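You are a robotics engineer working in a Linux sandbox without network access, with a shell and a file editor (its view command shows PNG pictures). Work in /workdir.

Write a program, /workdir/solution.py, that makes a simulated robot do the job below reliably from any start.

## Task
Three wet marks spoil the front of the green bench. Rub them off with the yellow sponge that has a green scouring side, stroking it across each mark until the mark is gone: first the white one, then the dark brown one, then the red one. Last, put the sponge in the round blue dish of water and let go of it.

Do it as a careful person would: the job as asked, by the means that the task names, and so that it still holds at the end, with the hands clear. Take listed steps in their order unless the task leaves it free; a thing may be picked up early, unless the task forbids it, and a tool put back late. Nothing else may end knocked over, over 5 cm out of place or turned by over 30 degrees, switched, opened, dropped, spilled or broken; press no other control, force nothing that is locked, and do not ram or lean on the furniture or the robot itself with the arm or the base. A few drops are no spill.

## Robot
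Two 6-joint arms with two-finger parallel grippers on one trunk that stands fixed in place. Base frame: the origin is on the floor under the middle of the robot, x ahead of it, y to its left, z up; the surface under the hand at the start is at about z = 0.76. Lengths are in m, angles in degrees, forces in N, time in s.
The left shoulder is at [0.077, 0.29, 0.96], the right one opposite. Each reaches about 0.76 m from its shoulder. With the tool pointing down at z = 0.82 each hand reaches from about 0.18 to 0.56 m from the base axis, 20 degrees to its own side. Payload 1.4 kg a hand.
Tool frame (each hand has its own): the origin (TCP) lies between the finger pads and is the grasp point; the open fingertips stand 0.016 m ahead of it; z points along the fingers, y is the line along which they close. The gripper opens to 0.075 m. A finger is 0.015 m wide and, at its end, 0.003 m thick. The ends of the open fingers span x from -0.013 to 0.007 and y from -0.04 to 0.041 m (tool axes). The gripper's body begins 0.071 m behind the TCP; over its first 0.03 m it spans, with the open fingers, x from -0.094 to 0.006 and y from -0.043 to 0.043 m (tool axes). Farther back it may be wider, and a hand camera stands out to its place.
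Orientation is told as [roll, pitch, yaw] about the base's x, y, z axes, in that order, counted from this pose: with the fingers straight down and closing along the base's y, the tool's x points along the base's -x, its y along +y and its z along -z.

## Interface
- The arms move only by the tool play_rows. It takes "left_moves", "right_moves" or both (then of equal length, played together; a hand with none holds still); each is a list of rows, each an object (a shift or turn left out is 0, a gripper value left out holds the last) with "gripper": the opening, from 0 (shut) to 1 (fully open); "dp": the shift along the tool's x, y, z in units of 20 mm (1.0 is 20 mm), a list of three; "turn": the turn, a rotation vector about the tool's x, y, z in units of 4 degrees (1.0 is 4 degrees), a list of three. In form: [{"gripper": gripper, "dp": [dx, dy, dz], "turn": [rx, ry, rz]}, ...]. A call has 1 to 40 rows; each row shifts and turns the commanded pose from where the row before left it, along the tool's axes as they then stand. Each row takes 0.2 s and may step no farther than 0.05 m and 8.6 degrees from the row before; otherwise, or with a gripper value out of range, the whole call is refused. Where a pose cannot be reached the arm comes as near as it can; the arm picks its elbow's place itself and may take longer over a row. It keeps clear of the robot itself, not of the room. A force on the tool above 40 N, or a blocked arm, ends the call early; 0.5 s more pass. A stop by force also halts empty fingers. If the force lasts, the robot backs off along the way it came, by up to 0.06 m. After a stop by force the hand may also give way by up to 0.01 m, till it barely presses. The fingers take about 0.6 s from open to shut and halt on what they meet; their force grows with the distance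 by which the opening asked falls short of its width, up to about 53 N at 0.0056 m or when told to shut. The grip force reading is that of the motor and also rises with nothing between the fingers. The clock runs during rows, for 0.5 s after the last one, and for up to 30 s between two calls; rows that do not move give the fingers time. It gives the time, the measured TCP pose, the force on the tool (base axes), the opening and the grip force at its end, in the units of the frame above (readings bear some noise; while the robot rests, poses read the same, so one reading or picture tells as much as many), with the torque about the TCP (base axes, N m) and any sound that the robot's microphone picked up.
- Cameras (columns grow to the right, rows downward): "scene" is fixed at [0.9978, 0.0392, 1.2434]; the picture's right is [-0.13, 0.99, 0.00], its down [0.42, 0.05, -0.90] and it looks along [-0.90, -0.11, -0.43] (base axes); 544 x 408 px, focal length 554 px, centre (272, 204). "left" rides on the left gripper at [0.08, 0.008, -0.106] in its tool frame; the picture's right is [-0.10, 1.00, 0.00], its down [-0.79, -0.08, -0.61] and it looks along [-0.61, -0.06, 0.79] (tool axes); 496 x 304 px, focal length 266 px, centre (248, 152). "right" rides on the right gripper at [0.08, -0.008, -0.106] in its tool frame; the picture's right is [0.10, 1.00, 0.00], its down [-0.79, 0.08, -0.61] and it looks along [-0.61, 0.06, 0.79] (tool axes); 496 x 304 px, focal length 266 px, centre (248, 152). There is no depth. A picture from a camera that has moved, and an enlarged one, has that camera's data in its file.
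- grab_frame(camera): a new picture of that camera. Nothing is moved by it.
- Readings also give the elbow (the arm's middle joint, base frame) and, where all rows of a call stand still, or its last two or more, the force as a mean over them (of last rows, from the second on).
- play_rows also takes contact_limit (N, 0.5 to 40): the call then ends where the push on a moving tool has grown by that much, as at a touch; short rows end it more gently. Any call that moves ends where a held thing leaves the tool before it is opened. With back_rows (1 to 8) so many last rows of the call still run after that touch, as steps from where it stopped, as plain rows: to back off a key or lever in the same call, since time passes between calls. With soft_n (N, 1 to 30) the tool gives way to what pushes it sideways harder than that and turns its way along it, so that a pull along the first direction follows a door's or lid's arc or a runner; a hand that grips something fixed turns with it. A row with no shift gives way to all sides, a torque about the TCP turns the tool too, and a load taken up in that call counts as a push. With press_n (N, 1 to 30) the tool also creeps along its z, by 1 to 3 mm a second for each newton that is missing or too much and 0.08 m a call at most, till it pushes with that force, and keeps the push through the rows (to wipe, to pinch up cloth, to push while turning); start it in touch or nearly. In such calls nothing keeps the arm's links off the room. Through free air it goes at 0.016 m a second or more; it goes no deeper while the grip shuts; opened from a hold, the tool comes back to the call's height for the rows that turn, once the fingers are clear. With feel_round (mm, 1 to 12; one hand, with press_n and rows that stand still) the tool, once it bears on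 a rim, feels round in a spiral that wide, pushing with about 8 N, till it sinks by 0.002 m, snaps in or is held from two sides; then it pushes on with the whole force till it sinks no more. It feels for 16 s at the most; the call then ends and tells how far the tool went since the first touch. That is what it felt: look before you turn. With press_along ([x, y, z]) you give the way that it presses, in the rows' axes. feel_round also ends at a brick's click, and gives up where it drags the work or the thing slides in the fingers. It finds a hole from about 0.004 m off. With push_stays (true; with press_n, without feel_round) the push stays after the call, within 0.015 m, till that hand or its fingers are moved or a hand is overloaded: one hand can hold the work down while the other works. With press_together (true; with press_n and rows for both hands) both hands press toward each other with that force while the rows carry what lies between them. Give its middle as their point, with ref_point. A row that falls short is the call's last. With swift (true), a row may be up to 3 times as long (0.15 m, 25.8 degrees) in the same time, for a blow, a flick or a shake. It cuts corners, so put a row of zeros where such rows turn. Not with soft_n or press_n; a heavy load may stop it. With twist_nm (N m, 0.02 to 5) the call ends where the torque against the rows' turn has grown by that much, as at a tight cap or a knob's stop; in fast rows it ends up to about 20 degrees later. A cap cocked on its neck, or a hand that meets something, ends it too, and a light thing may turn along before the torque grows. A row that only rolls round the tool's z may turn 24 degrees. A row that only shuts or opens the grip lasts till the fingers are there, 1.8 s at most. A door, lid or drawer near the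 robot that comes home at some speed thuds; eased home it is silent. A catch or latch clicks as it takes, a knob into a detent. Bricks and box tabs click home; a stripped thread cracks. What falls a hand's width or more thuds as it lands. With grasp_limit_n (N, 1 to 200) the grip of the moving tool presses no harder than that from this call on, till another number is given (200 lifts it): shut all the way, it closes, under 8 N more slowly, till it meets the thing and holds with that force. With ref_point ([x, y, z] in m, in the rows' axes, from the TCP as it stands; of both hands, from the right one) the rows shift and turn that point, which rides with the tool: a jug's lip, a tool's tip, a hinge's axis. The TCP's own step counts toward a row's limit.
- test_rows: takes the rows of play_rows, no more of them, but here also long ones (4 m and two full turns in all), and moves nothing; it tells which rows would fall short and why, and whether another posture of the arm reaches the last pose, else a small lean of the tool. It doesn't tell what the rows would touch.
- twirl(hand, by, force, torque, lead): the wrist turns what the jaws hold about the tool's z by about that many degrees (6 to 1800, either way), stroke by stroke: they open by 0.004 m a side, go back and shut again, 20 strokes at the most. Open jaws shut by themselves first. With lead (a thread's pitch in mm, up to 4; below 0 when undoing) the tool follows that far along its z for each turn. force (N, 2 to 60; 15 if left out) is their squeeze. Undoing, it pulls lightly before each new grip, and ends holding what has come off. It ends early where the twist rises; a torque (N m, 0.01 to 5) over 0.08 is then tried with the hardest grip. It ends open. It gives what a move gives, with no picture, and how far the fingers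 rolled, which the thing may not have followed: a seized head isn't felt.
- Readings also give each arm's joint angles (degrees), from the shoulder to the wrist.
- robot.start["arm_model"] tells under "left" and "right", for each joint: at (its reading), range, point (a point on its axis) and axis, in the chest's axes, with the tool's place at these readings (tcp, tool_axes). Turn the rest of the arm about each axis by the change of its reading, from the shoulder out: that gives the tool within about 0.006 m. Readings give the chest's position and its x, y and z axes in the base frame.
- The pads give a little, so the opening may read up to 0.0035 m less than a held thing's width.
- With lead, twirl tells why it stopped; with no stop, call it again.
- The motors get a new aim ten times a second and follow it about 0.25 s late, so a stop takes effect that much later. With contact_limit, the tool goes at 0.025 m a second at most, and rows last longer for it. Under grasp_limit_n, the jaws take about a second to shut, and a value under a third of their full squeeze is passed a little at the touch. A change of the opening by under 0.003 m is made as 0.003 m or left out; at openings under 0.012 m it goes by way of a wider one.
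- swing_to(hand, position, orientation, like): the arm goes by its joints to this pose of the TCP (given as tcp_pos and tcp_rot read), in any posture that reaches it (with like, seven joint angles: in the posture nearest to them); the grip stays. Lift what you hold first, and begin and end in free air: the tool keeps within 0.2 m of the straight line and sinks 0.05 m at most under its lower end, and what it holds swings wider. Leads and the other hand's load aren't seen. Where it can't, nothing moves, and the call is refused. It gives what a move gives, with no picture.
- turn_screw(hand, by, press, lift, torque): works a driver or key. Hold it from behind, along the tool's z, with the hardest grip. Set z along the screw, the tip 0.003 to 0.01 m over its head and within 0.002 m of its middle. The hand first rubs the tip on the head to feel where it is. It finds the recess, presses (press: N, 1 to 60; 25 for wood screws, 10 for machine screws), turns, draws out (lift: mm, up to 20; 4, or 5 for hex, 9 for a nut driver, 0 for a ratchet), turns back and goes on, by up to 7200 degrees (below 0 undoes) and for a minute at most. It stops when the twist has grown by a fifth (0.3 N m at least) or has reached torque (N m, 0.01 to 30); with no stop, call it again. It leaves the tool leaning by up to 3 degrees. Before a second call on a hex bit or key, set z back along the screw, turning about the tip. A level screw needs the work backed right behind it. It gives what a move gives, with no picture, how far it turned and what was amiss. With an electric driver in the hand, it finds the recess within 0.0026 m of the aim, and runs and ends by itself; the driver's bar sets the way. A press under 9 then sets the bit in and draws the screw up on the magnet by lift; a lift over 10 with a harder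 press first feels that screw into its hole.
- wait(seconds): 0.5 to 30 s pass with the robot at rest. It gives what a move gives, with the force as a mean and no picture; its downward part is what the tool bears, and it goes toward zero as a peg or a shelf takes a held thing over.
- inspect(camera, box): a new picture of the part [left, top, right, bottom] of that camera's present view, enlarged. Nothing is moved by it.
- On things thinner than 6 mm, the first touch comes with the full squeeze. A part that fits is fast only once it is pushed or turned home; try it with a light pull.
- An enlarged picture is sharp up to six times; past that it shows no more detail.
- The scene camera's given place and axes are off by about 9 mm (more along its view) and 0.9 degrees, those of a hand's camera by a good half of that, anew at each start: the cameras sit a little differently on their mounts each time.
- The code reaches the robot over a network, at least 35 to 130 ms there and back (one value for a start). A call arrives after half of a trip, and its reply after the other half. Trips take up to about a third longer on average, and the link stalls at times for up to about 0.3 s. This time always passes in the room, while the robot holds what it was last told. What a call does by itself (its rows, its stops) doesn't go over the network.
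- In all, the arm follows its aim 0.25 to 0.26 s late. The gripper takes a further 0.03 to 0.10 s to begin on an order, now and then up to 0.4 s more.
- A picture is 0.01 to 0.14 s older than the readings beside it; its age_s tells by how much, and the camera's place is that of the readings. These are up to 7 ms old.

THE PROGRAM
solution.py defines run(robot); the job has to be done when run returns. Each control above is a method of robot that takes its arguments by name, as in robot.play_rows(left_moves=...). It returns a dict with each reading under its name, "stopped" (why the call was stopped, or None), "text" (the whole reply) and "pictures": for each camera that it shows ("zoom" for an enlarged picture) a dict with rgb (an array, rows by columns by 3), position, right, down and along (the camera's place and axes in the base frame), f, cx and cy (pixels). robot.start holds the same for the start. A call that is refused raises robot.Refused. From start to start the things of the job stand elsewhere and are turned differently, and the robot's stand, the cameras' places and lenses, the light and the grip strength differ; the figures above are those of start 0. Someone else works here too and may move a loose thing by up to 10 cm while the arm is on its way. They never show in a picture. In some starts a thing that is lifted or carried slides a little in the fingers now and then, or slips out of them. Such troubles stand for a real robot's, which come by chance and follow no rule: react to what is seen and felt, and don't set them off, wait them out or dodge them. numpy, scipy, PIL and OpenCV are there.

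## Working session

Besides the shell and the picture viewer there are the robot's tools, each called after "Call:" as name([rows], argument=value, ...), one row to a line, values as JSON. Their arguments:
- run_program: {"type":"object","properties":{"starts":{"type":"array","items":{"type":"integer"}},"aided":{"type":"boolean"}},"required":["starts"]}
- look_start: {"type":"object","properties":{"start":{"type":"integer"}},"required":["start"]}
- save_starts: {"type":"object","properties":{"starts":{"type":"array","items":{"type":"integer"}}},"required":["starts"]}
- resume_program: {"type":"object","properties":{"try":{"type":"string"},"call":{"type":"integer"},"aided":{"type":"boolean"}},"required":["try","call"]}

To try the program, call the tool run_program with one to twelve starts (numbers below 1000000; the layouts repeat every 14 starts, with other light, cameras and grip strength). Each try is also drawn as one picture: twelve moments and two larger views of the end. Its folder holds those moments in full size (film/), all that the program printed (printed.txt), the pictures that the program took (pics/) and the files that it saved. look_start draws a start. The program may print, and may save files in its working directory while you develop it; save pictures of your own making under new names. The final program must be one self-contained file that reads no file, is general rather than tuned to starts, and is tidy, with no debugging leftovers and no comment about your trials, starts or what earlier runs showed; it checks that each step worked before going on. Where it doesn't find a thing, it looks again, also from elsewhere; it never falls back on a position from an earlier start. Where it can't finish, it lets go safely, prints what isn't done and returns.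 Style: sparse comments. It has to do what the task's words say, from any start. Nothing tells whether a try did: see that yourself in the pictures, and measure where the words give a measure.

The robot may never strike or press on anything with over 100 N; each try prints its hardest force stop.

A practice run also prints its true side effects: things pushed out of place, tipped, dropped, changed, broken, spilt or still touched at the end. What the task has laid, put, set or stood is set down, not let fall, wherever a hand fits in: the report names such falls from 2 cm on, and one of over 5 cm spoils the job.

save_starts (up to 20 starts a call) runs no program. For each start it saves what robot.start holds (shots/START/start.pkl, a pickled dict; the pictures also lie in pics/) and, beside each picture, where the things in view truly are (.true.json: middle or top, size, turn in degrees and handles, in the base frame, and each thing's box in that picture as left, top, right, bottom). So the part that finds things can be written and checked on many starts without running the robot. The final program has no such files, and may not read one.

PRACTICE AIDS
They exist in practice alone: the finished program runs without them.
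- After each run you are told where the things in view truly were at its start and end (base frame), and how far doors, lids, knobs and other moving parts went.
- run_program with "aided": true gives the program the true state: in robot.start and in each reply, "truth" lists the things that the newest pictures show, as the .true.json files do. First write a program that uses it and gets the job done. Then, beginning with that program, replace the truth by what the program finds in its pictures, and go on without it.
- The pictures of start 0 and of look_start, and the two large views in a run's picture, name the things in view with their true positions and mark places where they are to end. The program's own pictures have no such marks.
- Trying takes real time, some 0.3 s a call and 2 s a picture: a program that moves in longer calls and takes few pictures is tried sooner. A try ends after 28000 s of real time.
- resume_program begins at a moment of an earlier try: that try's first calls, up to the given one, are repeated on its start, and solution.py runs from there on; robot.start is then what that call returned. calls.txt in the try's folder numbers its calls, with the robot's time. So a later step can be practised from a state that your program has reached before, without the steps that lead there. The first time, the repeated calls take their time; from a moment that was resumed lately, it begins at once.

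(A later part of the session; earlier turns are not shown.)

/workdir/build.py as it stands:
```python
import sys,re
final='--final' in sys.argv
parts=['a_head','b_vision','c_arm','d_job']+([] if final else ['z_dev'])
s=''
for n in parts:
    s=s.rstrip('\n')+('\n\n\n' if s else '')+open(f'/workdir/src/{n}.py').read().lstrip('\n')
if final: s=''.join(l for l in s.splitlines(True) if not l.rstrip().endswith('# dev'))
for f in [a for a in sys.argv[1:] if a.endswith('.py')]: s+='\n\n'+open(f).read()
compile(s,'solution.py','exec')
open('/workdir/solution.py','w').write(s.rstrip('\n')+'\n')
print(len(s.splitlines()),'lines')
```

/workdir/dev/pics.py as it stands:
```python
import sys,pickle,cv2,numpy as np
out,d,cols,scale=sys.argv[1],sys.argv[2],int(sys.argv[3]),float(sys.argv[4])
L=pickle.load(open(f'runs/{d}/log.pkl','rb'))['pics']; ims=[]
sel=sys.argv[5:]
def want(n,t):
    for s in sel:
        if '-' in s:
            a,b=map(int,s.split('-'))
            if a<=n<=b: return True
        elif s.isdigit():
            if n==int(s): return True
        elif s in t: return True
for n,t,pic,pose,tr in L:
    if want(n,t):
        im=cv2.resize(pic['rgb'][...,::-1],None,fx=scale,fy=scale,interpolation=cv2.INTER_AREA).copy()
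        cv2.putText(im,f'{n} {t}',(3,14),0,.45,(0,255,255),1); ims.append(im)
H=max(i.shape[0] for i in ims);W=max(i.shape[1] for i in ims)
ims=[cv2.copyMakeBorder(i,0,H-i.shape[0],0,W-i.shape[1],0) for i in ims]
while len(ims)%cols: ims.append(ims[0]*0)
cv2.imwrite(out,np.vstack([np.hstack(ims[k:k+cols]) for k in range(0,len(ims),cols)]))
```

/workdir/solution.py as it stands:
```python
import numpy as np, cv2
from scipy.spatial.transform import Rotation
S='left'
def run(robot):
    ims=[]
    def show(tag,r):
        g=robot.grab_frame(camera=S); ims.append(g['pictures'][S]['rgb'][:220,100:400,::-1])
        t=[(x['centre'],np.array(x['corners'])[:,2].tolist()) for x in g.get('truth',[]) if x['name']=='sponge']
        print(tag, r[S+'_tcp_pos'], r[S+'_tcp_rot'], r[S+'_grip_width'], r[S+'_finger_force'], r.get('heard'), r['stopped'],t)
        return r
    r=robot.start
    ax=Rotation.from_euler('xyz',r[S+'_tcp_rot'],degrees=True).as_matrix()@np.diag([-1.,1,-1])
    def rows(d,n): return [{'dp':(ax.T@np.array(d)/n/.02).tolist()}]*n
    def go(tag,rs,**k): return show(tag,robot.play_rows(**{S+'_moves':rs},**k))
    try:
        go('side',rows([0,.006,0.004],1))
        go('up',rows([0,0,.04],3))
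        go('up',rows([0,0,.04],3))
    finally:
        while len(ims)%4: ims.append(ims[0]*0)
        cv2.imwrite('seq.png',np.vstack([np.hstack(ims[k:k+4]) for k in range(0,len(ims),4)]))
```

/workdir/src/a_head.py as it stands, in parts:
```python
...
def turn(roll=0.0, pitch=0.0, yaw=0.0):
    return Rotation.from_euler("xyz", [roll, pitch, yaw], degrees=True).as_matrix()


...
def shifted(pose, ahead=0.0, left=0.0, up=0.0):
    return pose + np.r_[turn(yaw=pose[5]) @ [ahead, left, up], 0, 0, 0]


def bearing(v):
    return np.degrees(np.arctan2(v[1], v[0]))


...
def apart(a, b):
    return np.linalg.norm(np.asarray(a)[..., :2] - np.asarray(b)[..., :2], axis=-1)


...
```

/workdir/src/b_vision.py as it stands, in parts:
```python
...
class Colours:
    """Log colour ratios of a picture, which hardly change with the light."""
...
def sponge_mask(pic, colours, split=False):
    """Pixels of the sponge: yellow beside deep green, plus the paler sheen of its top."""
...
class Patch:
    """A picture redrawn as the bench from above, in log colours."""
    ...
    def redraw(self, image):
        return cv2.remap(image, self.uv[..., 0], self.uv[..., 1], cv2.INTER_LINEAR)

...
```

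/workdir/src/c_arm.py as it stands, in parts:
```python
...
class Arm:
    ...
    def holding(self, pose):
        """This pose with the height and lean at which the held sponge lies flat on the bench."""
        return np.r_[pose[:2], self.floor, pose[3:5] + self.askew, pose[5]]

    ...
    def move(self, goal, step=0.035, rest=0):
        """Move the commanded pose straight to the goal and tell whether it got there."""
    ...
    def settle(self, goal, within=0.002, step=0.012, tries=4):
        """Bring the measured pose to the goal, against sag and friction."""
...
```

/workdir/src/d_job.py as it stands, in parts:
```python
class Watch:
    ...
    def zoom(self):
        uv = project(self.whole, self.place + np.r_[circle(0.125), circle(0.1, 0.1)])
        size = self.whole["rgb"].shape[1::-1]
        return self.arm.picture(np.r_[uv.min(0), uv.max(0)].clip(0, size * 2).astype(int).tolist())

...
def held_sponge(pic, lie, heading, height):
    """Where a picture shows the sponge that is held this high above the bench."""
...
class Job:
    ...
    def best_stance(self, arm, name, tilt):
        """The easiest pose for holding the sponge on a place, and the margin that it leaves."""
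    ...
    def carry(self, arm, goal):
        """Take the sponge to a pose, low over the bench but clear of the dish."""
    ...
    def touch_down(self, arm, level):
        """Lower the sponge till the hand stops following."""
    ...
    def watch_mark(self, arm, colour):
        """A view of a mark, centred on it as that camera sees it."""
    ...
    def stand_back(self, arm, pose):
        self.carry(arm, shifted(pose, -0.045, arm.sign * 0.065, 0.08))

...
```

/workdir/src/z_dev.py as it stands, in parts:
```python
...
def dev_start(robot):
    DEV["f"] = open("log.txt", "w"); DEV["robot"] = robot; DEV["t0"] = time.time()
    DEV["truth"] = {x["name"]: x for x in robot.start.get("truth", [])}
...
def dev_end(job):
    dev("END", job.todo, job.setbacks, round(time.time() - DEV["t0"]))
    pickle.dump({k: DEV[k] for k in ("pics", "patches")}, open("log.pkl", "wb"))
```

```bash
cd /workdir && grep -E "stroke|touch|lowering" runs/010_start0/log.txt | cut -c1-190 | awk 'NR>=80 && NR<=115'; grep -E "DISH|TROUBLE|survey|share" runs/010_start0/log.txt | cut -c1-250
```

```text
[160 157.5] stroke [0. 0.] 1 [0.0104 0.0006 0.0151] [ 1.3    -2.      0.2404] 11.2 [7.0, -3.3, 1.2] True
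[173 169.5] lowering 0.7988 0.0031999999999999806 0.0030000000000000027 [0.7, -0.1, 2.0]
[174 170.5] lowering 0.793 0.006400000000000072 0.0030000000000000027 [0.1, 0.9, 2.3]
[175 171.4] lowering 0.789 0.011400000000000077 0.0030000000000000027 [-0.9, 1.2, 6.6]
[176 171.4] touch left [  0.4048  -0.0073   0.789    5.1    -38.4    -41.8   ] err [ 0.007  -0.0048  0.0114] 0.0293 11.7 sponge [0.408, -0.004, 0.777] zs [0.765 0.767 0.765 0.765] rel [ 0.00
[178 172.5] stroke [0.03 0.  ] 1 [0.0046 0.0022 0.0115] [0.     1.1    0.0406] 12.2 [-6.9, 7.0, 6.5] True
[179 174.1] stroke [-0.03  0.  ] 1 [0.0298 0.002  0.0148] [-0.2    -3.5     0.1406] 11.8 [4.6, -3.2, 1.0] True
[180 175.5] stroke [0.03 0.  ] 1 [-0.0002  0.0014  0.0113] [0.1    1.5    0.0406] 12.3 [-6.2, 6.6, 6.6] True
[181 177.2] stroke [-0.03  0.  ] 1 [ 0.0055 -0.0001  0.015 ] [-0.3    -3.4     0.2406] 11.5 [5.4, -3.4, 0.1] True
[182 178.6] stroke [0. 0.] 1 [-0.0001  0.0009  0.0099] [0.1    1.7    0.1406] 12.1 [-7.9, 7.4, 8.4] True
[183 179.7] stroke [0.    0.035] 1 [ 0.009  -0.0131  0.0116] [-2.5     0.5     0.0406] 11.9 [-5.1, 1.3, 7.3] True
[184 181.1] stroke [ 0.    -0.035] 0.6 [0.012  0.0166 0.0136] [ 2.9    -0.4    -0.0594] 11.8 [0.9, 3.7, 5.1] True
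[185 182.4] stroke [0.   0.02] 1 [ 0.0123 -0.0064  0.0115] [-3.1    -1.3     0.0406] 11.7 [0.1, -5.4, 3.5] True
[186 183.6] stroke [0. 0.] 1 [0.0115 0.0001 0.0132] [ 2.1    -1.7     0.1406] 11.6 [4.5, -1.1, 2.6] True
[196 192.8] lowering 0.8072 0.0025999999999999357 0.0037999999999999146 [0.0, -1.4, 1.2]
[197 193.8] lowering 0.7978 0.0021999999999998687 0.0025999999999999357 [0.2, -0.8, 1.0]
[198 194.7] lowering 0.7927 0.006099999999999883 0.0021999999999998687 [-0.6, 0.3, 4.4]
[199 195.7] lowering 0.7892 0.011599999999999944 0.0021999999999998687 [-2.7, 1.5, 6.6]
[200 195.7] touch left [  0.3966  -0.0176   0.7892   5.1    -38.6    -41.6   ] err [ 0.006  -0.0064  0.0116] 0.0293 11.3 sponge [0.398, -0.016, 0.777] zs [0.765 0.767 0.765 0.765] rel [-0.  
[202 196.7] stroke [0.03 0.  ] 0.2 [0.0054 0.0014 0.0112] [ 0.3     0.9    -0.1594] 12.8 [-6.4, 8.2, 7.1] True
[203 197.9] stroke [-0.03  0.  ] 1 [0.0281 0.0012 0.0141] [-0.2    -3.2     0.2406] 11.2 [4.7, -2.8, -0.3] True
[204 199.0] stroke [0.03 0.  ] 0.2 [0.0007 0.0011 0.0108] [ 0.3     1.2    -0.0594] 12.5 [-6.2, 7.4, 6.3] True
[205 200.4] stroke [-0.03  0.  ] 1 [ 0.0056 -0.0004  0.0139] [-0.2    -3.2     0.2406] 11.3 [4.9, -2.7, 0.4] True
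[206 201.7] stroke [0. 0.] 1 [-0.0009 -0.0005  0.0095] [ 0.5     1.5    -0.0594] 12.9 [-7.8, 7.5, 7.4] True
[207 202.9] stroke [0.    0.035] 1 [ 0.0092 -0.0146  0.0111] [-2.3     0.3    -0.0594] 12.1 [-4.8, -1.0, 6.2] True
[208 204.1] stroke [ 0.    -0.035] 0 [0.01   0.0098 0.0114] [ 1.6     0.     -0.0594] 12.1 [-2.7, 6.9, 6.0] True
[209 205.2] stroke [0.   0.02] 1 [ 0.0092 -0.0006  0.0109] [-1.8    -0.7    -0.0594] 12.3 [0.3, -5.0, 1.3] True
[210 206.4] stroke [0. 0.] 1 [0.0088 0.0069 0.0124] [ 2.5    -1.1     0.0406] 11.8 [0.0, 3.6, 2.6] True
[220 215.6] lowering 0.8069 0.0019999999999998908 0.0024999999999999467 [0.1, -0.7, 1.9]
[221 216.6] lowering 0.7977 0.0017999999999999128 0.0019999999999998908 [-0.1, 0.5, 2.3]
[222 217.5] lowering 0.7928 0.005899999999999905 0.0017999999999999128 [-0.7, 0.1, 3.5]
[223 218.5] lowering 0.7888 0.01089999999999991 0.0017999999999999128 [-1.2, 0.6, 5.7]
[224 218.5] touch left [  0.3906  -0.0144   0.7888   4.9    -38.4    -41.6   ] err [ 0.006  -0.0069  0.0109] 0.0293 11.9 sponge [0.392, -0.013, 0.777] zs [0.765 0.767 0.765 0.765] rel [ 0.00
[226 219.4] stroke [0.03 0.  ] 0.2 [0.0043 0.0012 0.0107] [ 0.1     1.3    -0.0594] 12.5 [-6.3, 5.4, 7.4] True
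[227 220.5] stroke [-0.03  0.  ] 1 [0.0274 0.0004 0.0139] [-0.4    -2.9     0.3406] 11.2 [4.6, -4.2, 0.4] True
[228 221.7] stroke [0.03 0.  ] 0.2 [0.0018 0.0004 0.0105] [0.     1.3    0.1406] 12.9 [-7.5, 7.7, 7.4] True
[8 7.4] survey {'white': array([0.4976, 0.0544, 0.76  ]), 'brown': array([ 0.5263, -0.0694,  0.76  ]), 'red': array([0.3975, 0.0017, 0.76  ]), 'sponge': array([0.4441, 0.1379, 0.76  ]), 'dish': array([ 0.362 , -0.1655,  0.76  ])}
[8 7.4] share [('sponge', 'left', 0.0, 0.0), ('white', 'left', 0.0, 0.0), ('brown', 'left', 0.0, 0.04), ('red', 'left', 0.0, 0.26), ('dish', 'left', 0.0, 0.0)]
[93 90.0] share [('brown', 'left', 0.02, 0.04), ('red', 'left', 0.0, 0.26), ('dish', 'left', 0.0, 0.0)]
[163 160.7] share [('red', 'left', 0.0, 0.26), ('dish', 'left', 0.0, 0.0)]
[334 324.1] TROUBLE the red mark has not come off
[335 327.2] share [('red', 'left', 0.0, 0.26), ('dish', 'left', 0.0, 0.0)]
[473 459.4] share [('dish', 'left', 0.0, 0.0)]
[502 483.0] DISH MOVED [0.368, -0.169, 0.787] [0.371, -0.173, 0.787]
```

```bash
cd /workdir && cat > dev/exp_t.py <<'E'
def run(robot):
    global PRESS, STROKES
    dev_start(robot); job=Job(robot); L,R=job.arms
    job.places={'white': np.array([0.4976, 0.0544, 0.76]), 'brown': np.array([ 0.5263, -0.0694,  0.76]), 'red': np.array([0.3975, 0.0017, 0.76]), 'sponge': np.array([0.4441, 0.1379, 0.76]), 'dish': np.array([ 0.362 , -0.1655,  0.76])}
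    colour=COLOUR
    job.todo=list(ORDER[ORDER.index(colour):])+['dish']; job.holder=L; job.lie='flat'
    L.tilt=40; L.askew=np.array([4.8,1.5]); L.floor=.788; L.bias=np.array([.007,-.006,0]); L.held_at=L.pose[:3]
    arm=L
    pose = arm.holding(job.best_stance(arm, colour, arm.tilt)[1])
    job.stand_back(arm, pose)
    watch, found = job.watch_mark(R, colour)
    ims=[]
    def shot(tag):
        pic=watch.zoom(); x,y=watch.place[:2]
        p=Patch(pic,(x-.1,x+.1,y-.1,y+.1),.0007); im=p.redraw(pic['rgb'])[:280,:280,::-1].copy()
        cv2.putText(im,tag,(2,12),0,.4,(0,255,255),1); ims.append(im)
    shot('before')
    try:
        for PRESS,strokes in ROUNDS:
            STROKES=np.array(strokes).reshape(-1,2)/1000
            job.rub(arm, watch, watch.place, pose, colour)
            job.stand_back(arm, pose)
            shot(str((PRESS,strokes)))
    finally:
        cv2.imwrite('seq.png',np.hstack(ims)); dev_end(job)
E
cat > dev/mkexp.sh <<'E'
#!/bin/bash
cd /workdir; (echo "COLOUR='$1'"; echo "ROUNDS=$2"; cat dev/exp_t.py) > dev/exp.py; python build.py dev/exp.py
E
chmod +x dev/mkexp.sh; dev/mkexp.sh red "[(.011,[]),(.011,[]),(.011,[(15,0)]),(.011,[(-45,0)]),(.011,[(0,35)])]"
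```

```text
1176 lines
```

Call:
resume_program(try="010_start0", call=162, aided=true)

```text
start 0: the program ran to its end; ended at 225 s after 74 calls; force stops 0; side effects: sponge is still touched; picture: runs/016_start0/film.png
truly, at the start (base frame, m): sponge middle [0.444, 0.137, 0.776]; blue water dish middle [0.368, -0.168, 0.787], turned 0.0 degrees; steel strip middle [0.636, 0.246, 0.761], turned 57.0 degrees; steel strip middle [0.645, 0.284, 0.761], turned 49.0 degrees; steel strip middle [0.659, 0.249, 0.761], turned 64.0 degrees
truly, at the end (base frame, m): sponge middle [0.406, 0.077, 0.853]; blue water dish middle [0.368, -0.168, 0.787], turned 0.0 degrees; steel strip middle [0.659, 0.249, 0.761], turned 64.0 degrees
```

View /workdir/runs/016_start0/seq.png

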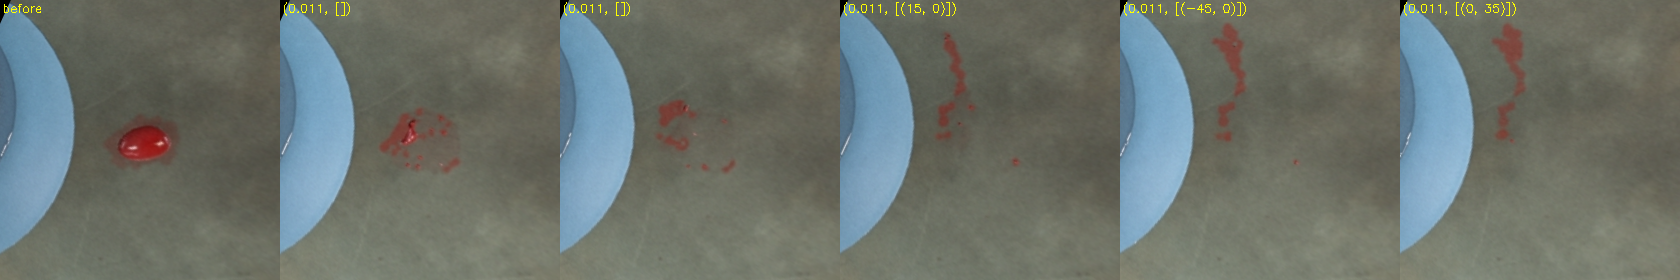

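```bash
cd /workdir && grep -E "stroke|touch|offset" runs/016_start0/log.txt | cut -c1-230; python dev/pics.py dev/t.png 016_start0 4 0.6 0-30
```

```text
[14 172.7] touch left [  0.4025  -0.0002   0.7882   4.7    -40.6    -41.7   ] err [ 0.005  -0.0036  0.0171] 0.0293 11.7 sponge [0.405, 0.002, 0.777] zs [0.765 0.766 0.765 0.765] rel [ 0.0004  0.0033 -0.0112] dish-sponge [-0.037 -0
[15 172.7] rub offset [-0.0053 -0.0013 -0.0155]
[27 183.9] touch left [  0.4026  -0.0057   0.7881   4.5    -40.7    -41.7   ] err [ 0.0054 -0.0042  0.0191] 0.0293 11.3 sponge [0.406, -0.003, 0.777] zs [0.765 0.766 0.765 0.765] rel [ 0.0007  0.0043 -0.0111] dish-sponge [-0.038 -
[28 183.9] rub offset [-0.0063  0.004  -0.0155]
[40 195.0] touch left [  0.4017  -0.0063   0.7877   4.5    -40.8    -41.7   ] err [ 0.0054 -0.0046  0.0198] 0.0293 11.8 sponge [0.404, -0.004, 0.777] zs [0.765 0.766 0.765 0.765] rel [ 0.0002  0.0032 -0.0107] dish-sponge [-0.036 -
[41 195.0] rub offset [-0.0051  0.0053 -0.0155]
[42 195.9] stroke [0.015 0.   ] 1 [ 0.0036 -0.0003  0.0185] [-0.1    -0.2    -0.3466] 12.3 [-7.0, 7.6, 7.6] True
[54 207.1] touch left [  0.4025  -0.0067   0.7875   4.6    -40.9    -41.7   ] err [ 0.0059 -0.0057  0.0205] 0.0293 11.9 sponge [0.406, -0.004, 0.777] zs [0.765 0.766 0.765 0.765] rel [ 0.0008  0.0043 -0.0105] dish-sponge [-0.038 -
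[55 207.1] rub offset [-0.006   0.0059 -0.0155]
[56 208.6] stroke [-0.045  0.   ] 1 [0.027  0.0008 0.0227] [-0.5    -4.9     0.0534] 11.8 [2.2, -2.1, -0.1] True
[68 219.6] touch left [  0.4026  -0.0066   0.7873   4.3    -41.     -41.5   ] err [ 0.0061 -0.0058  0.0204] 0.0293 11.9 sponge [0.406, -0.004, 0.777] zs [0.764 0.765 0.765 0.765] rel [ 0.0008  0.0042 -0.0103] dish-sponge [-0.038 -
[69 219.6] rub offset [-0.006   0.0059 -0.0155]
[70 220.9] stroke [0.    0.035] 1 [ 0.0129 -0.0134  0.0206] [-2.4    -2.1    -0.2466] 11.9 [-7.3, 1.5, 5.3] True
```

View /workdir/dev/t.png

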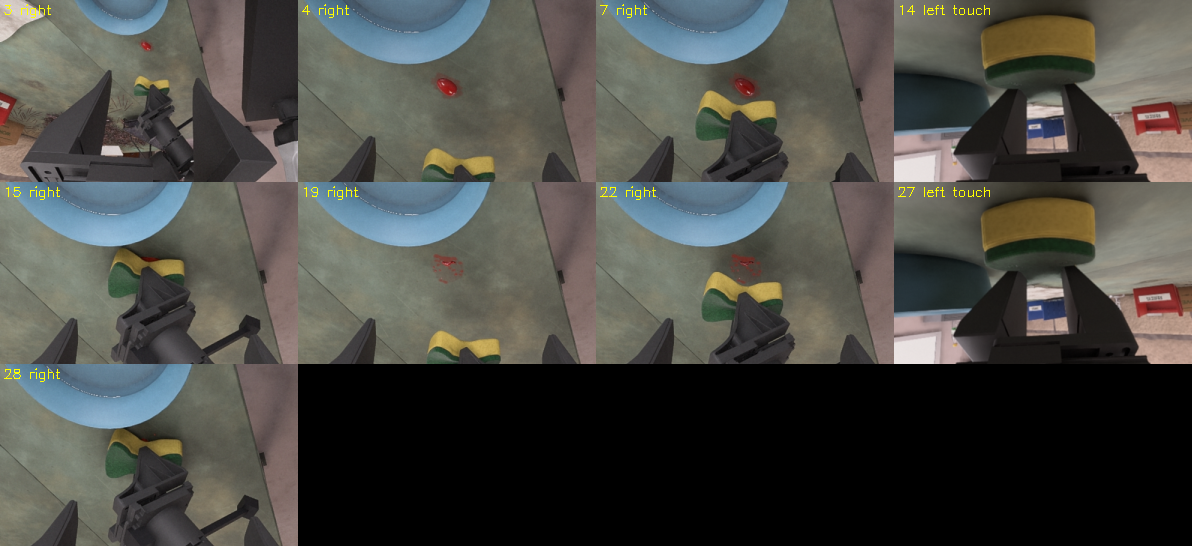

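```bash
cd /workdir && python - <<'E'
s=open('dev/exp_t.py').read()
s=s.replace("""        for PRESS,strokes in ROUNDS:
            STROKES=np.array(strokes).reshape(-1,2)/1000
            job.rub(arm, watch, watch.place, pose, colour)
""","""        for land,PRESS,step,strokes in ROUNDS:
            R_=turn(yaw=pose[5]); target=watch.place+R_@[land[0]/1000,land[1]/1000,0]
            hover=shifted(pose,land[0]/1000,land[1]/1000,.025)
            job.carry(arm,shifted(hover,up=.02)); arm.move(hover,.006)
            for _ in range(3):
                seen=held_sponge(watch.zoom(),'flat',pose[5],arm.pose[2]-arm.floor)
                dev('hover offset',R_.T@(target-seen))
                if apart(seen,target)<.004: break
                arm.settle(np.r_[(arm.pose[:3]+target-seen)[:2],arm.pose[2],pose[3:]],.003,tries=2)
            lag=job.touch_down(arm,arm.floor)
            seen=held_sponge(watch.zoom(),'flat',pose[5],0)
            dev('rub offset',R_.T@(target-seen))
            centre=np.r_[(arm.pose[:3]+watch.place-seen)[:2],arm.floor-lag-PRESS,pose[3:]]
            leads=np.array([[-.003,0],[-.012,.013],[-.025,0],[-.012,-.013]])*(PRESS+.005)/.016; last=np.array(land)/1000
            for end in np.array(strokes).reshape(-1,2)/1000:
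                goal=shifted(centre,*end); lead=leads[round(bearing(end-last)/90)%4]; last=end
                command=shifted(goal,*lead)+[0,0,0,0,2,0]
                ran=arm.move(command,step=step)
                dev("stroke", end, R_.T @ (arm.pose - goal)[:3], arm.pose[3:] - goal[3:], arm.squeeze, DEV["reply"][arm.side + "_force"], ran)
                lead[:]-=.7*(R_.T@(arm.pose-goal)[:3])[:2]
            arm.move(np.r_[arm.pose[:2], arm.floor + 0.04, pose[3:]], step=0.012)
""").replace("shot(str((PRESS,strokes)))","shot(str((land,PRESS,step)))")
open('dev/exp_t.py','w').write(s)
E
dev/mkexp.sh red "[((25,0),.017,.008,[(-30,0),(25,0),(-30,0)]),((0,0),.017,.008,[(0,-20),(0,20),(0,0)])]"
```

```text
1194 lines
```

Call:
resume_program(try="010_start0", call=162, aided=true)

```text
start 0: the program ran to its end; ended at 211 s after 48 calls; force stops 0; side effects: sponge is still touched; picture: runs/017_start0/film.png
truly, at the start (base frame, m): sponge middle [0.444, 0.137, 0.776]; blue water dish middle [0.368, -0.168, 0.787], turned 0.0 degrees; steel strip middle [0.636, 0.246, 0.761], turned 57.0 degrees; steel strip middle [0.645, 0.284, 0.761], turned 49.0 degrees; steel strip middle [0.659, 0.249, 0.761], turned 64.0 degrees
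truly, at the end (base frame, m): sponge middle [0.414, 0.076, 0.853]; blue water dish middle [0.368, -0.168, 0.787], turned 0.0 degrees
```

```bash
cd /workdir && dev/mkexp.sh red "[((-25,0),.017,.008,[(25,0),(-30,0),(25,0)]),((0,0),.017,.008,[(0,-20),(0,20),(0,0)])]"
```

```text
1194 lines
```

Call:
resume_program(try="010_start0", call=162, aided=true)

```text
start 0: the program ran to its end; ended at 210 s after 48 calls; force stops 0; side effects: sponge is still touched; picture: runs/018_start0/film.png
truly, at the start (base frame, m): sponge middle [0.444, 0.137, 0.776]; blue water dish middle [0.368, -0.168, 0.787], turned 0.0 degrees; steel strip middle [0.636, 0.246, 0.761], turned 57.0 degrees; steel strip middle [0.645, 0.284, 0.761], turned 49.0 degrees; steel strip middle [0.659, 0.249, 0.761], turned 64.0 degrees
truly, at the end (base frame, m): sponge middle [0.415, 0.076, 0.854]; blue water dish middle [0.368, -0.168, 0.787], turned 0.0 degrees
```

```bash
cd /workdir && dev/mkexp.sh red "[((0,0),.017,.004,[(-30,0),(25,0),(-30,0)]),((0,0),.017,.008,[(0,-20),(0,20),(0,0)])]"
```

```text
1194 lines
```

Call:
resume_program(try="010_start0", call=162, aided=true)

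```text
start 0: the program ran to its end; ended at 216 s after 48 calls; force stops 0; side effects: sponge is still touched; picture: runs/019_start0/film.png
truly, at the start (base frame, m): sponge middle [0.444, 0.137, 0.776]; blue water dish middle [0.368, -0.168, 0.787], turned 0.0 degrees; steel strip middle [0.636, 0.246, 0.761], turned 57.0 degrees; steel strip middle [0.645, 0.284, 0.761], turned 49.0 degrees; steel strip middle [0.659, 0.249, 0.761], turned 64.0 degrees
truly, at the end (base frame, m): sponge middle [0.413, 0.075, 0.853]; blue water dish middle [0.368, -0.168, 0.787], turned 0.0 degrees
```

```bash
cd /workdir && cat > dev/seqs.py <<'E'
import sys,cv2,numpy as np,glob
ims=[cv2.imread(glob.glob(f'/workdir/runs/{n}_*/seq.png')[0]) for n in sys.argv[1:]]
W=max(i.shape[1] for i in ims)
cv2.imwrite('/workdir/dev/t.png',np.vstack([cv2.copyMakeBorder(i,0,0,0,W-i.shape[1],0) for i in ims]))
E
python dev/seqs.py 017 018 019; for r in 017 018 019; do echo $r; grep -E "stroke|offset|STOP" runs/${r}_start0/log.txt | cut -c1-170; done
```

```text
017
[8 168.1] hover offset [-0.0119  0.0026 -0.0512]
[11 169.9] hover offset [-0.0001  0.0018 -0.0497]
[19 176.1] rub offset [-0.0073 -0.0056 -0.0155]
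[20 179.0] stroke [-0.03  0.  ] [0.0003 0.0021 0.0277] [-0.3    -6.7     0.1534] 11.3 [5.4, -4.1, 0.7] True
[21 181.7] stroke [0.025 0.   ] [-0.002   0.0032  0.0211] [ 0.5    -0.2    -0.2466] 13.1 [-6.4, 6.6, 10.2] True
[22 184.5] stroke [-0.03  0.  ] [-0.0015  0.0012  0.0273] [ 0.     -6.4    -0.1466] 11.7 [5.0, -2.8, 2.0] True
[30 192.3] hover offset [-0.0114  0.0004 -0.0499]
[33 193.9] hover offset [ 0.001   0.0009 -0.0475]
[41 200.0] rub offset [-0.0066 -0.0059 -0.0155]
[42 201.9] stroke [ 0.   -0.02] [0.0052 0.0041 0.0241] [ 4.5    -3.9    -0.4466] 11.8 [5.7, 0.1, 3.2] True
[43 204.4] stroke [0.   0.02] [0.006  0.0017 0.0229] [-3.5    -4.      0.0534] 12.5 [-1.6, -3.2, 4.2] True
[44 206.6] stroke [0. 0.] [ 0.0039 -0.0034  0.025 ] [ 3.4    -4.7    -0.3466] 11.9 [4.3, -0.6, 2.3] True
018
[8 167.9] hover offset [-0.0111  0.0015 -0.0494]
[11 169.5] hover offset [ 0.0026  0.001  -0.0471]
[19 175.5] rub offset [-0.0082 -0.0061 -0.0155]
[20 177.6] stroke [0.025 0.   ] [-0.0014  0.0046  0.0204] [ 0.5     0.2    -0.1466] 12.9 [-6.2, 6.0, 8.2] True
[21 180.4] stroke [-0.03  0.  ] [-0.0035  0.0038  0.0259] [ 0.1    -5.6    -0.0466] 11.8 [5.6, -3.9, -0.2] True
[22 183.2] stroke [0.025 0.   ] [-0.0014  0.0021  0.021 ] [ 0.8     0.3    -0.3466] 12.6 [-7.1, 7.5, 6.9] True
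[30 191.0] hover offset [-0.0115  0.0001 -0.0511]
[33 192.6] hover offset [ 0.0023  0.0006 -0.0477]
[41 198.6] rub offset [-0.0077 -0.0053 -0.0155]
[42 200.5] stroke [ 0.   -0.02] [0.0057 0.0024 0.025 ] [ 3.9    -4.1    -0.0466] 12.6 [5.1, 0.4, 4.4] True
[43 203.1] stroke [0.   0.02] [0.0061 0.0007 0.0237] [-3.9    -3.9     0.3534] 11.8 [-1.9, -4.1, 4.7] True
[44 205.2] stroke [0. 0.] [ 0.0045 -0.0027  0.0258] [ 3.     -4.5    -0.0466] 11.4 [4.2, 1.2, 2.2] True
019
[8 168.1] hover offset [-0.0107  0.0018 -0.0499]
[11 169.7] hover offset [-0.0003  0.0011 -0.0483]
[19 175.7] rub offset [-0.0087 -0.0048 -0.0155]
[20 179.6] stroke [-0.03  0.  ] [-0.0006  0.0018  0.0266] [-0.2    -6.3     0.1534] 11.4 [4.4, -2.4, 1.4] True
[21 184.6] stroke [0.025 0.   ] [-0.0016  0.0022  0.021 ] [ 0.6     0.     -0.1466] 13.3 [-8.2, 7.8, 9.2] True
[22 189.5] stroke [-0.03  0.  ] [-0.0016 -0.0005  0.0266] [-0.1    -5.9     0.1534] 11.1 [4.0, -3.2, 1.4] True
[30 197.3] hover offset [-0.0119  0.0023 -0.0503]
[33 199.2] hover offset [ 0.002   0.0011 -0.0478]
[41 205.2] rub offset [-0.0064 -0.0056 -0.0155]
[42 207.1] stroke [ 0.   -0.02] [0.0046 0.0022 0.0237] [ 4.6    -3.8    -0.5466] 11.7 [4.1, 1.9, 3.8] True
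[43 209.6] stroke [0.   0.02] [ 0.0053 -0.0012  0.023 ] [-3.6    -3.9    -0.0466] 12.5 [-0.4, -5.3, 2.7] True
[44 211.8] stroke [0. 0.] [ 0.0037 -0.0034  0.0248] [ 3.5    -4.3    -0.4466] 11.7 [4.3, 0.3, 3.3] True
```

View /workdir/dev/t.png

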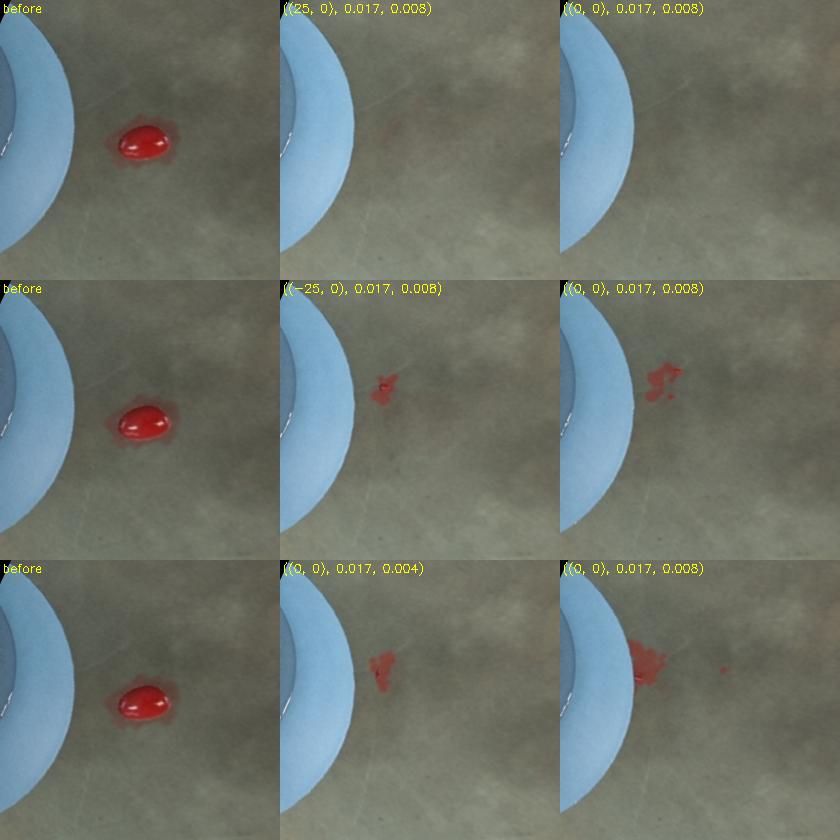

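```bash
cd /workdir && cp dev/solution_010.py solution.py && python - <<'E'
import pickle,cv2,numpy as np
rows=[]
for d in ('010_start0','010_start1','010_start4','010_start8'):
    L=pickle.load(open(f'runs/{d}/log.pkl','rb'))['pics']
    rows.append(np.hstack([cv2.resize(p[2]['rgb'][...,::-1],(400,245)) for p in L[-5:]]))
cv2.imwrite('dev/t.png',np.vstack(rows))
E
for s in 0 1 4 8; do grep -E "stow|hover|release|DISH" runs/010_start$s/log.txt | tail -9 | cut -c1-260; echo; done
```

```text
[485 470.8] hover left [  0.3685  -0.1618   0.8743   5.1    -37.2    -58.3   ] err [ 0.0073 -0.0019 -0.0138] 0.029 10.4 sponge [0.37, -0.162, 0.854] zs [0.84  0.845 0.843 0.844] rel [ 0.001   0.0012 -0.0203] dish-sponge [-0.002 -0.006]
[487 472.0] stow [ 0.379  -0.1602  0.814 ] [ 0.379  -0.1602  0.814 ] [ 0.3756 -0.1495  0.8617]
[488 472.0] hover left [  0.3685  -0.1483   0.8739   5.3    -37.2    -58.7   ] err [ 0.0067 -0.0019 -0.0126] 0.029 10.7 sponge [0.37, -0.149, 0.854] zs [0.854 0.845 0.843 0.844] rel [ 0.0014  0.0009 -0.0199] dish-sponge [-0.002 -0.019]
[491 473.6] stow [ 0.379  -0.1603  0.814 ] [ 0.379  -0.1603  0.814 ] [ 0.3833 -0.169   0.8602]
[492 473.6] hover left [  0.3718  -0.1589   0.8724   4.9    -37.5    -58.9   ] err [ 0.0078 -0.0021 -0.0026] 0.029 10.7 sponge [0.374, -0.158, 0.854] zs [0.853 0.843 0.842 0.843] rel [ 0.0004  0.0023 -0.0184] dish-sponge [-0.006 -0.01 ]
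[495 475.3] stow [ 0.3791 -0.1603  0.814 ] [ 0.3791 -0.1603  0.814 ] [ 0.3794 -0.1625  0.861 ]
[496 475.3] hover left [  0.3682  -0.1519   0.8732   5.     -37.4    -58.8   ] err [ 0.0077 -0.0026 -0.0127] 0.029 10.7 sponge [0.371, -0.151, 0.854] zs [0.854 0.844 0.843 0.844] rel [ 0.0007  0.0029 -0.0192] dish-sponge [-0.003 -0.017]
[502 483.0] DISH MOVED [0.368, -0.169, 0.787] [0.371, -0.173, 0.787]
[505 484.2] release left [  0.3741  -0.161    0.797    5.3    -40.9    -59.    ] err [ 0.0136 -0.0117  0.0033] 0.0293 11.4 sponge [0.377, -0.16, 0.781] zs [0.769 0.77  0.768 0.771] rel [ 0.0006  0.003  -0.016 ] dish-sponge [-0.006 -0.013]

[246 258.1] stow [ 0.364  -0.1808  0.814 ] [ 0.364  -0.1808  0.814 ] [ 0.3635 -0.1949  0.8604]
[247 258.1] hover left [  0.3393  -0.172    0.8862 -10.2    -43.2    -59.4   ] err [-0.002   0.0019 -0.0001] 0.0291 10.8 sponge [0.357, -0.156, 0.852] zs [0.862 0.839 0.845 0.844] rel [-0.0048  0.0234 -0.0342] dish-sponge [-0.006 -0.005]
[250 260.1] stow [ 0.364  -0.1809  0.814 ] [ 0.364  -0.1809  0.814 ] [ 0.3591 -0.1848  0.8587]
[251 260.1] hover left [  0.3387  -0.1587   0.8845  -9.9    -42.2    -59.4   ] err [-0.0048  0.0005 -0.0124] 0.0291 10.6 sponge [0.353, -0.144, 0.85] zs [0.858 0.837 0.843 0.841] rel [-0.0054  0.0198 -0.0345] dish-sponge [-0.002 -0.017]
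[253 261.1] stow [ 0.3641 -0.1808  0.814 ] [ 0.3641 -0.1808  0.814 ] [ 0.3654 -0.1799  0.8595]
[254 261.1] hover left [  0.3455  -0.1538   0.8853 -10.1    -42.7    -58.8   ] err [-0.0029  0.0015 -0.0134] 0.0291 10.7 sponge [0.36, -0.139, 0.85] zs [0.86  0.838 0.844 0.842] rel [-0.0051  0.0201 -0.0353] dish-sponge [-0.009 -0.022]
[262 269.0] release left [  0.349   -0.1592   0.8146 -10.1    -45.4    -59.1   ] err [ 0.0006 -0.0039  0.0023] 0.0291 11.1 sponge [0.365, -0.144, 0.782] zs [0.793 0.783 0.773 0.774] rel [-0.0048  0.0215 -0.0326] dish-sponge [-0.014 -0.017]
[263 270.6] DISH MOVED [0.351, -0.161, 0.787] [0.356, -0.156, 0.787]

[430 480.5] hover right [  0.4965  -0.3048   0.8634  -3.5    -35.7     -2.3   ] err [-0.0006 -0.0021 -0.0023] 0.031 12.4 sponge [0.499, -0.306, 0.861] zs [0.851 0.848 0.848 0.85 ] rel [ 0.0025 -0.0011 -0.0024] dish-sponge [-0.003 -0.001]
[433 483.1] stow [ 0.507  -0.3013  0.814 ] [ 0.507  -0.3013  0.814 ] [ 0.5099 -0.2951  0.8623]
[434 483.1] hover right [  0.5227  -0.3117   0.8647  -3.6    -36.4     -2.4   ] err [-0.0012 -0.      0.0037] 0.031 12.0 sponge [0.525, -0.311, 0.863] zs [0.854 0.874 0.849 0.853] rel [ 0.0023  0.0008 -0.0017] dish-sponge [-0.029  0.004]
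[436 484.2] stow [ 0.507  -0.3013  0.814 ] [ 0.507  -0.3013  0.814 ] [ 0.5392 -0.316   0.861 ]
[437 484.2] hover right [  0.521   -0.3186   0.8634  -3.9    -36.      -2.    ] err [-0.0001 -0.0007  0.0042] 0.031 12.1 sponge [0.524, -0.318, 0.862] zs [0.852 0.873 0.849 0.851] rel [ 0.003   0.0007 -0.0014] dish-sponge [-0.028  0.011]
[440 486.8] stow [ 0.5072 -0.3016  0.814 ] [ 0.5072 -0.3016  0.814 ] [ 0.5343 -0.2823  0.8587]
[441 486.8] hover right [  0.4886  -0.3049   0.8611  -3.4    -35.5     -2.1   ] err [-0.0002 -0.0033 -0.0026] 0.031 12.2 sponge [0.491, -0.306, 0.859] zs [0.849 0.846 0.846 0.848] rel [ 0.0024 -0.001  -0.0021] dish-sponge [ 0.005 -0.001]
[447 495.1] DISH MOVED [0.498, -0.307, 0.787] [0.503, -0.307, 0.787]
[450 496.5] release right [  0.5007  -0.304    0.7786  -3.2    -39.2     -2.4   ] err [ 0.0119 -0.0024  0.0071] 0.0312 13.1 sponge [0.504, -0.305, 0.781] zs [0.77  0.767 0.768 0.77 ] rel [ 0.0033 -0.0009  0.0024] dish-sponge [-0.001 -0.002]

[106 112.5] release left [  0.4886  -0.1011   0.7967  -2.9    -43.2     -8.    ] err [ 0.002  -0.0056  0.0094] 0.0315 10.4 sponge [0.495, -0.091, 0.778] zs [0.768 0.767 0.765 0.767] rel [ 0.0049  0.0109 -0.0187] dish-sponge [ 0.006 -0.211]
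[359 390.0] stow [ 0.514  -0.3566  0.814 ] [ 0.514  -0.3566  0.814 ] [ 0.5203 -0.3463  0.8591]
[360 390.0] hover right [  0.5039  -0.2987   0.8713  -5.2    -42.9      0.1   ] err [ 0.0023  0.0214 -0.0144] 0.0315 9.9 sponge [0.508, -0.298, 0.859] zs [0.85  0.848 0.845 0.849] rel [ 0.0041  0.0007 -0.0123] dish-sponge [-0.007 -0.004]
[362 391.4] stow [ 0.5138 -0.3564  0.814 ] [ 0.5138 -0.3564  0.814 ] [ 0.5204 -0.363   0.864 ]
[363 391.4] hover right [  0.5012  -0.3104   0.8762  -5.8    -43.7      0.1   ] err [ 0.0058  0.0199 -0.0109] 0.0315 10.0 sponge [0.505, -0.31, 0.864] zs [0.855 0.852 0.875 0.855] rel [ 0.0038  0.0004 -0.0122] dish-sponge [-0.004  0.008]
[365 392.5] stow [ 0.5141 -0.3559  0.814 ] [ 0.5141 -0.3559  0.814 ] [ 0.5119 -0.3608  0.8601]
[366 392.5] hover right [  0.494   -0.3063   0.8723  -5.1    -43.3      0.2   ] err [ 0.0052  0.0174 -0.0113] 0.0315 9.8 sponge [0.498, -0.308, 0.861] zs [0.851 0.849 0.846 0.85 ] rel [ 0.004  -0.0017 -0.0113] dish-sponge [0.003 0.006]
[372 400.7] DISH MOVED [0.502, -0.302, 0.787] [0.506, -0.302, 0.787]
[375 402.1] release right [  0.5077  -0.3009   0.7904  -5.1    -46.7      0.6   ] err [0.0189 0.0228 0.0002] 0.0315 10.8 sponge [0.512, -0.303, 0.782] zs [0.772 0.769 0.767 0.771] rel [ 0.0043 -0.0021 -0.0084] dish-sponge [-0.005  0.001]
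```

View /workdir/dev/t.png

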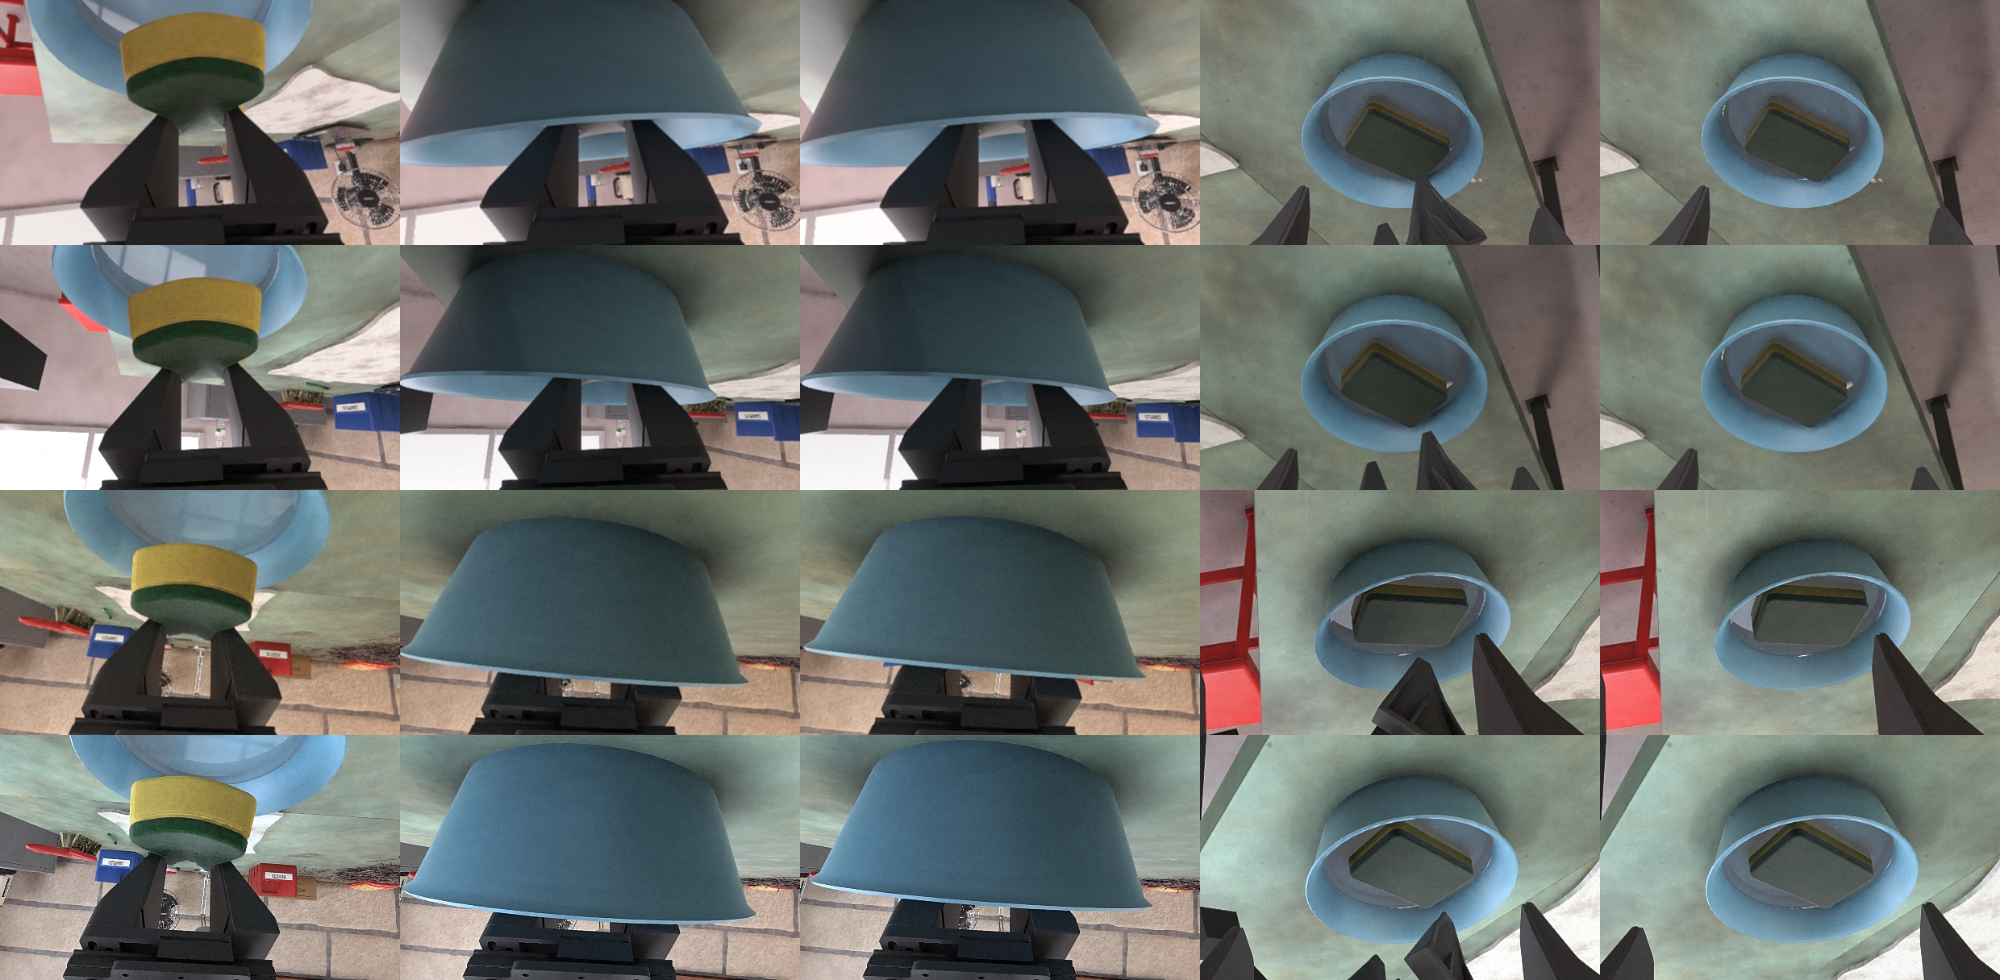

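```bash
cd /workdir && python - <<'E'
import pickle,cv2,numpy as np,sys
import solution as S
S.dev=lambda *a: None
ims=[]
for d,ns in (('010_start4',(429,433,436,440)),('010_start0',(484,487,491,495)),('010_start1',(246,250,253)),('010_start8',(359,))):
    L=pickle.load(open(f'runs/{d}/log.pkl','rb'))['pics']
    for n,t,pic,pose,tr in L:
        if n in ns:
            c=S.Colours(pic); m=S.sponge_mask(pic,c,split=True); im=pic['rgb'][...,::-1].copy()
            if m is not None: cv2.drawContours(im,cv2.findContours(m.astype(np.uint8),1,1)[0],-1,(0,0,255),1)
            cv2.putText(im,f'{d} {n}',(3,14),0,.45,(0,255,255),1); ims.append(cv2.resize(im,(496,304)))
while len(ims)%4: ims.append(ims[0]*0)
cv2.imwrite('dev/t.png',np.vstack([np.hstack(ims[k:k+4]) for k in range(0,len(ims),4)]))
E
grep -E "held fit" runs/010_start4/log.txt | tail -5| cut -c1-250;grep -E "held fit" runs/010_start0/log.txt | tail -4| cut -c1-250; ls runs/010_start4/film
```

```text
[426 479.0] held fit [ 0.518  -0.3164  0.8577] [ 0.513  -0.3057  0.8577] [ 0.5311 -0.3495  0.8381] 8.91722143222453 -2.267388002299297 0.781889420983892 True
[429 480.5] held fit [ 0.4794 -0.2985  0.861 ] [ 0.4803 -0.2939  0.861 ] [ 0.5594 -0.5553  0.7037] 78.82981364524169 -2.267388002299297 0.8063685319597284 False
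[433 483.1] held fit [ 0.5433 -0.3121  0.8623] [ 0.5099 -0.2951  0.8623] [ 0.5367 -0.2981  0.8705] 4.433594458633125 -2.267388002299297 0.7509522945764556 True
[436 484.2] held fit [ 0.5392 -0.316   0.861 ] [ 0.5128 -0.3024  0.861 ] [ 0.541  -0.32    0.8587] 4.822471987216845 -2.267388002299297 0.7314384151593454 True
[440 486.8] held fit [ 0.5138 -0.2983  0.8587] [ 0.5343 -0.2823  0.8587] [ 0.5339 -0.3477  0.8281] 29.438356792084768 -2.267388002299297 0.5503355704697986 False
[484 470.8] held fit [ 0.3701 -0.1701  0.8621] [ 0.3783 -0.1737  0.8621] [ 0.3849 -0.1448  0.8389] -51.59989778201343 -58.733992995214535 0.6583551453368233 False
[487 472.0] held fit [ 0.3756 -0.1495  0.8617] [ 0.3786 -0.1599  0.8617] [ 0.3823 -0.1377  0.8517] -49.01011563556149 -58.733992995214535 0.7796683489545783 True
[491 473.6] held fit [ 0.3748 -0.1661  0.8602] [ 0.3833 -0.169   0.8602] [ 0.39   -0.1407  0.8371] -51.847375003939334 -58.733992995214535 0.6482913795528055 False
[495 475.3] held fit [ 0.3721 -0.1583  0.861 ] [ 0.3794 -0.1625  0.861 ] [ 0.3857 -0.1343  0.8399] -51.13928345029932 -58.733992995214535 0.674074074074074 False
00_0s.png
01_24s.png
02_47s.png
03_80s.png
04_102s.png
05_128s.png
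06_160s.png
07_202s.png
08_252s.png
09_347s.png
10_428s.png
11_508s.png
```

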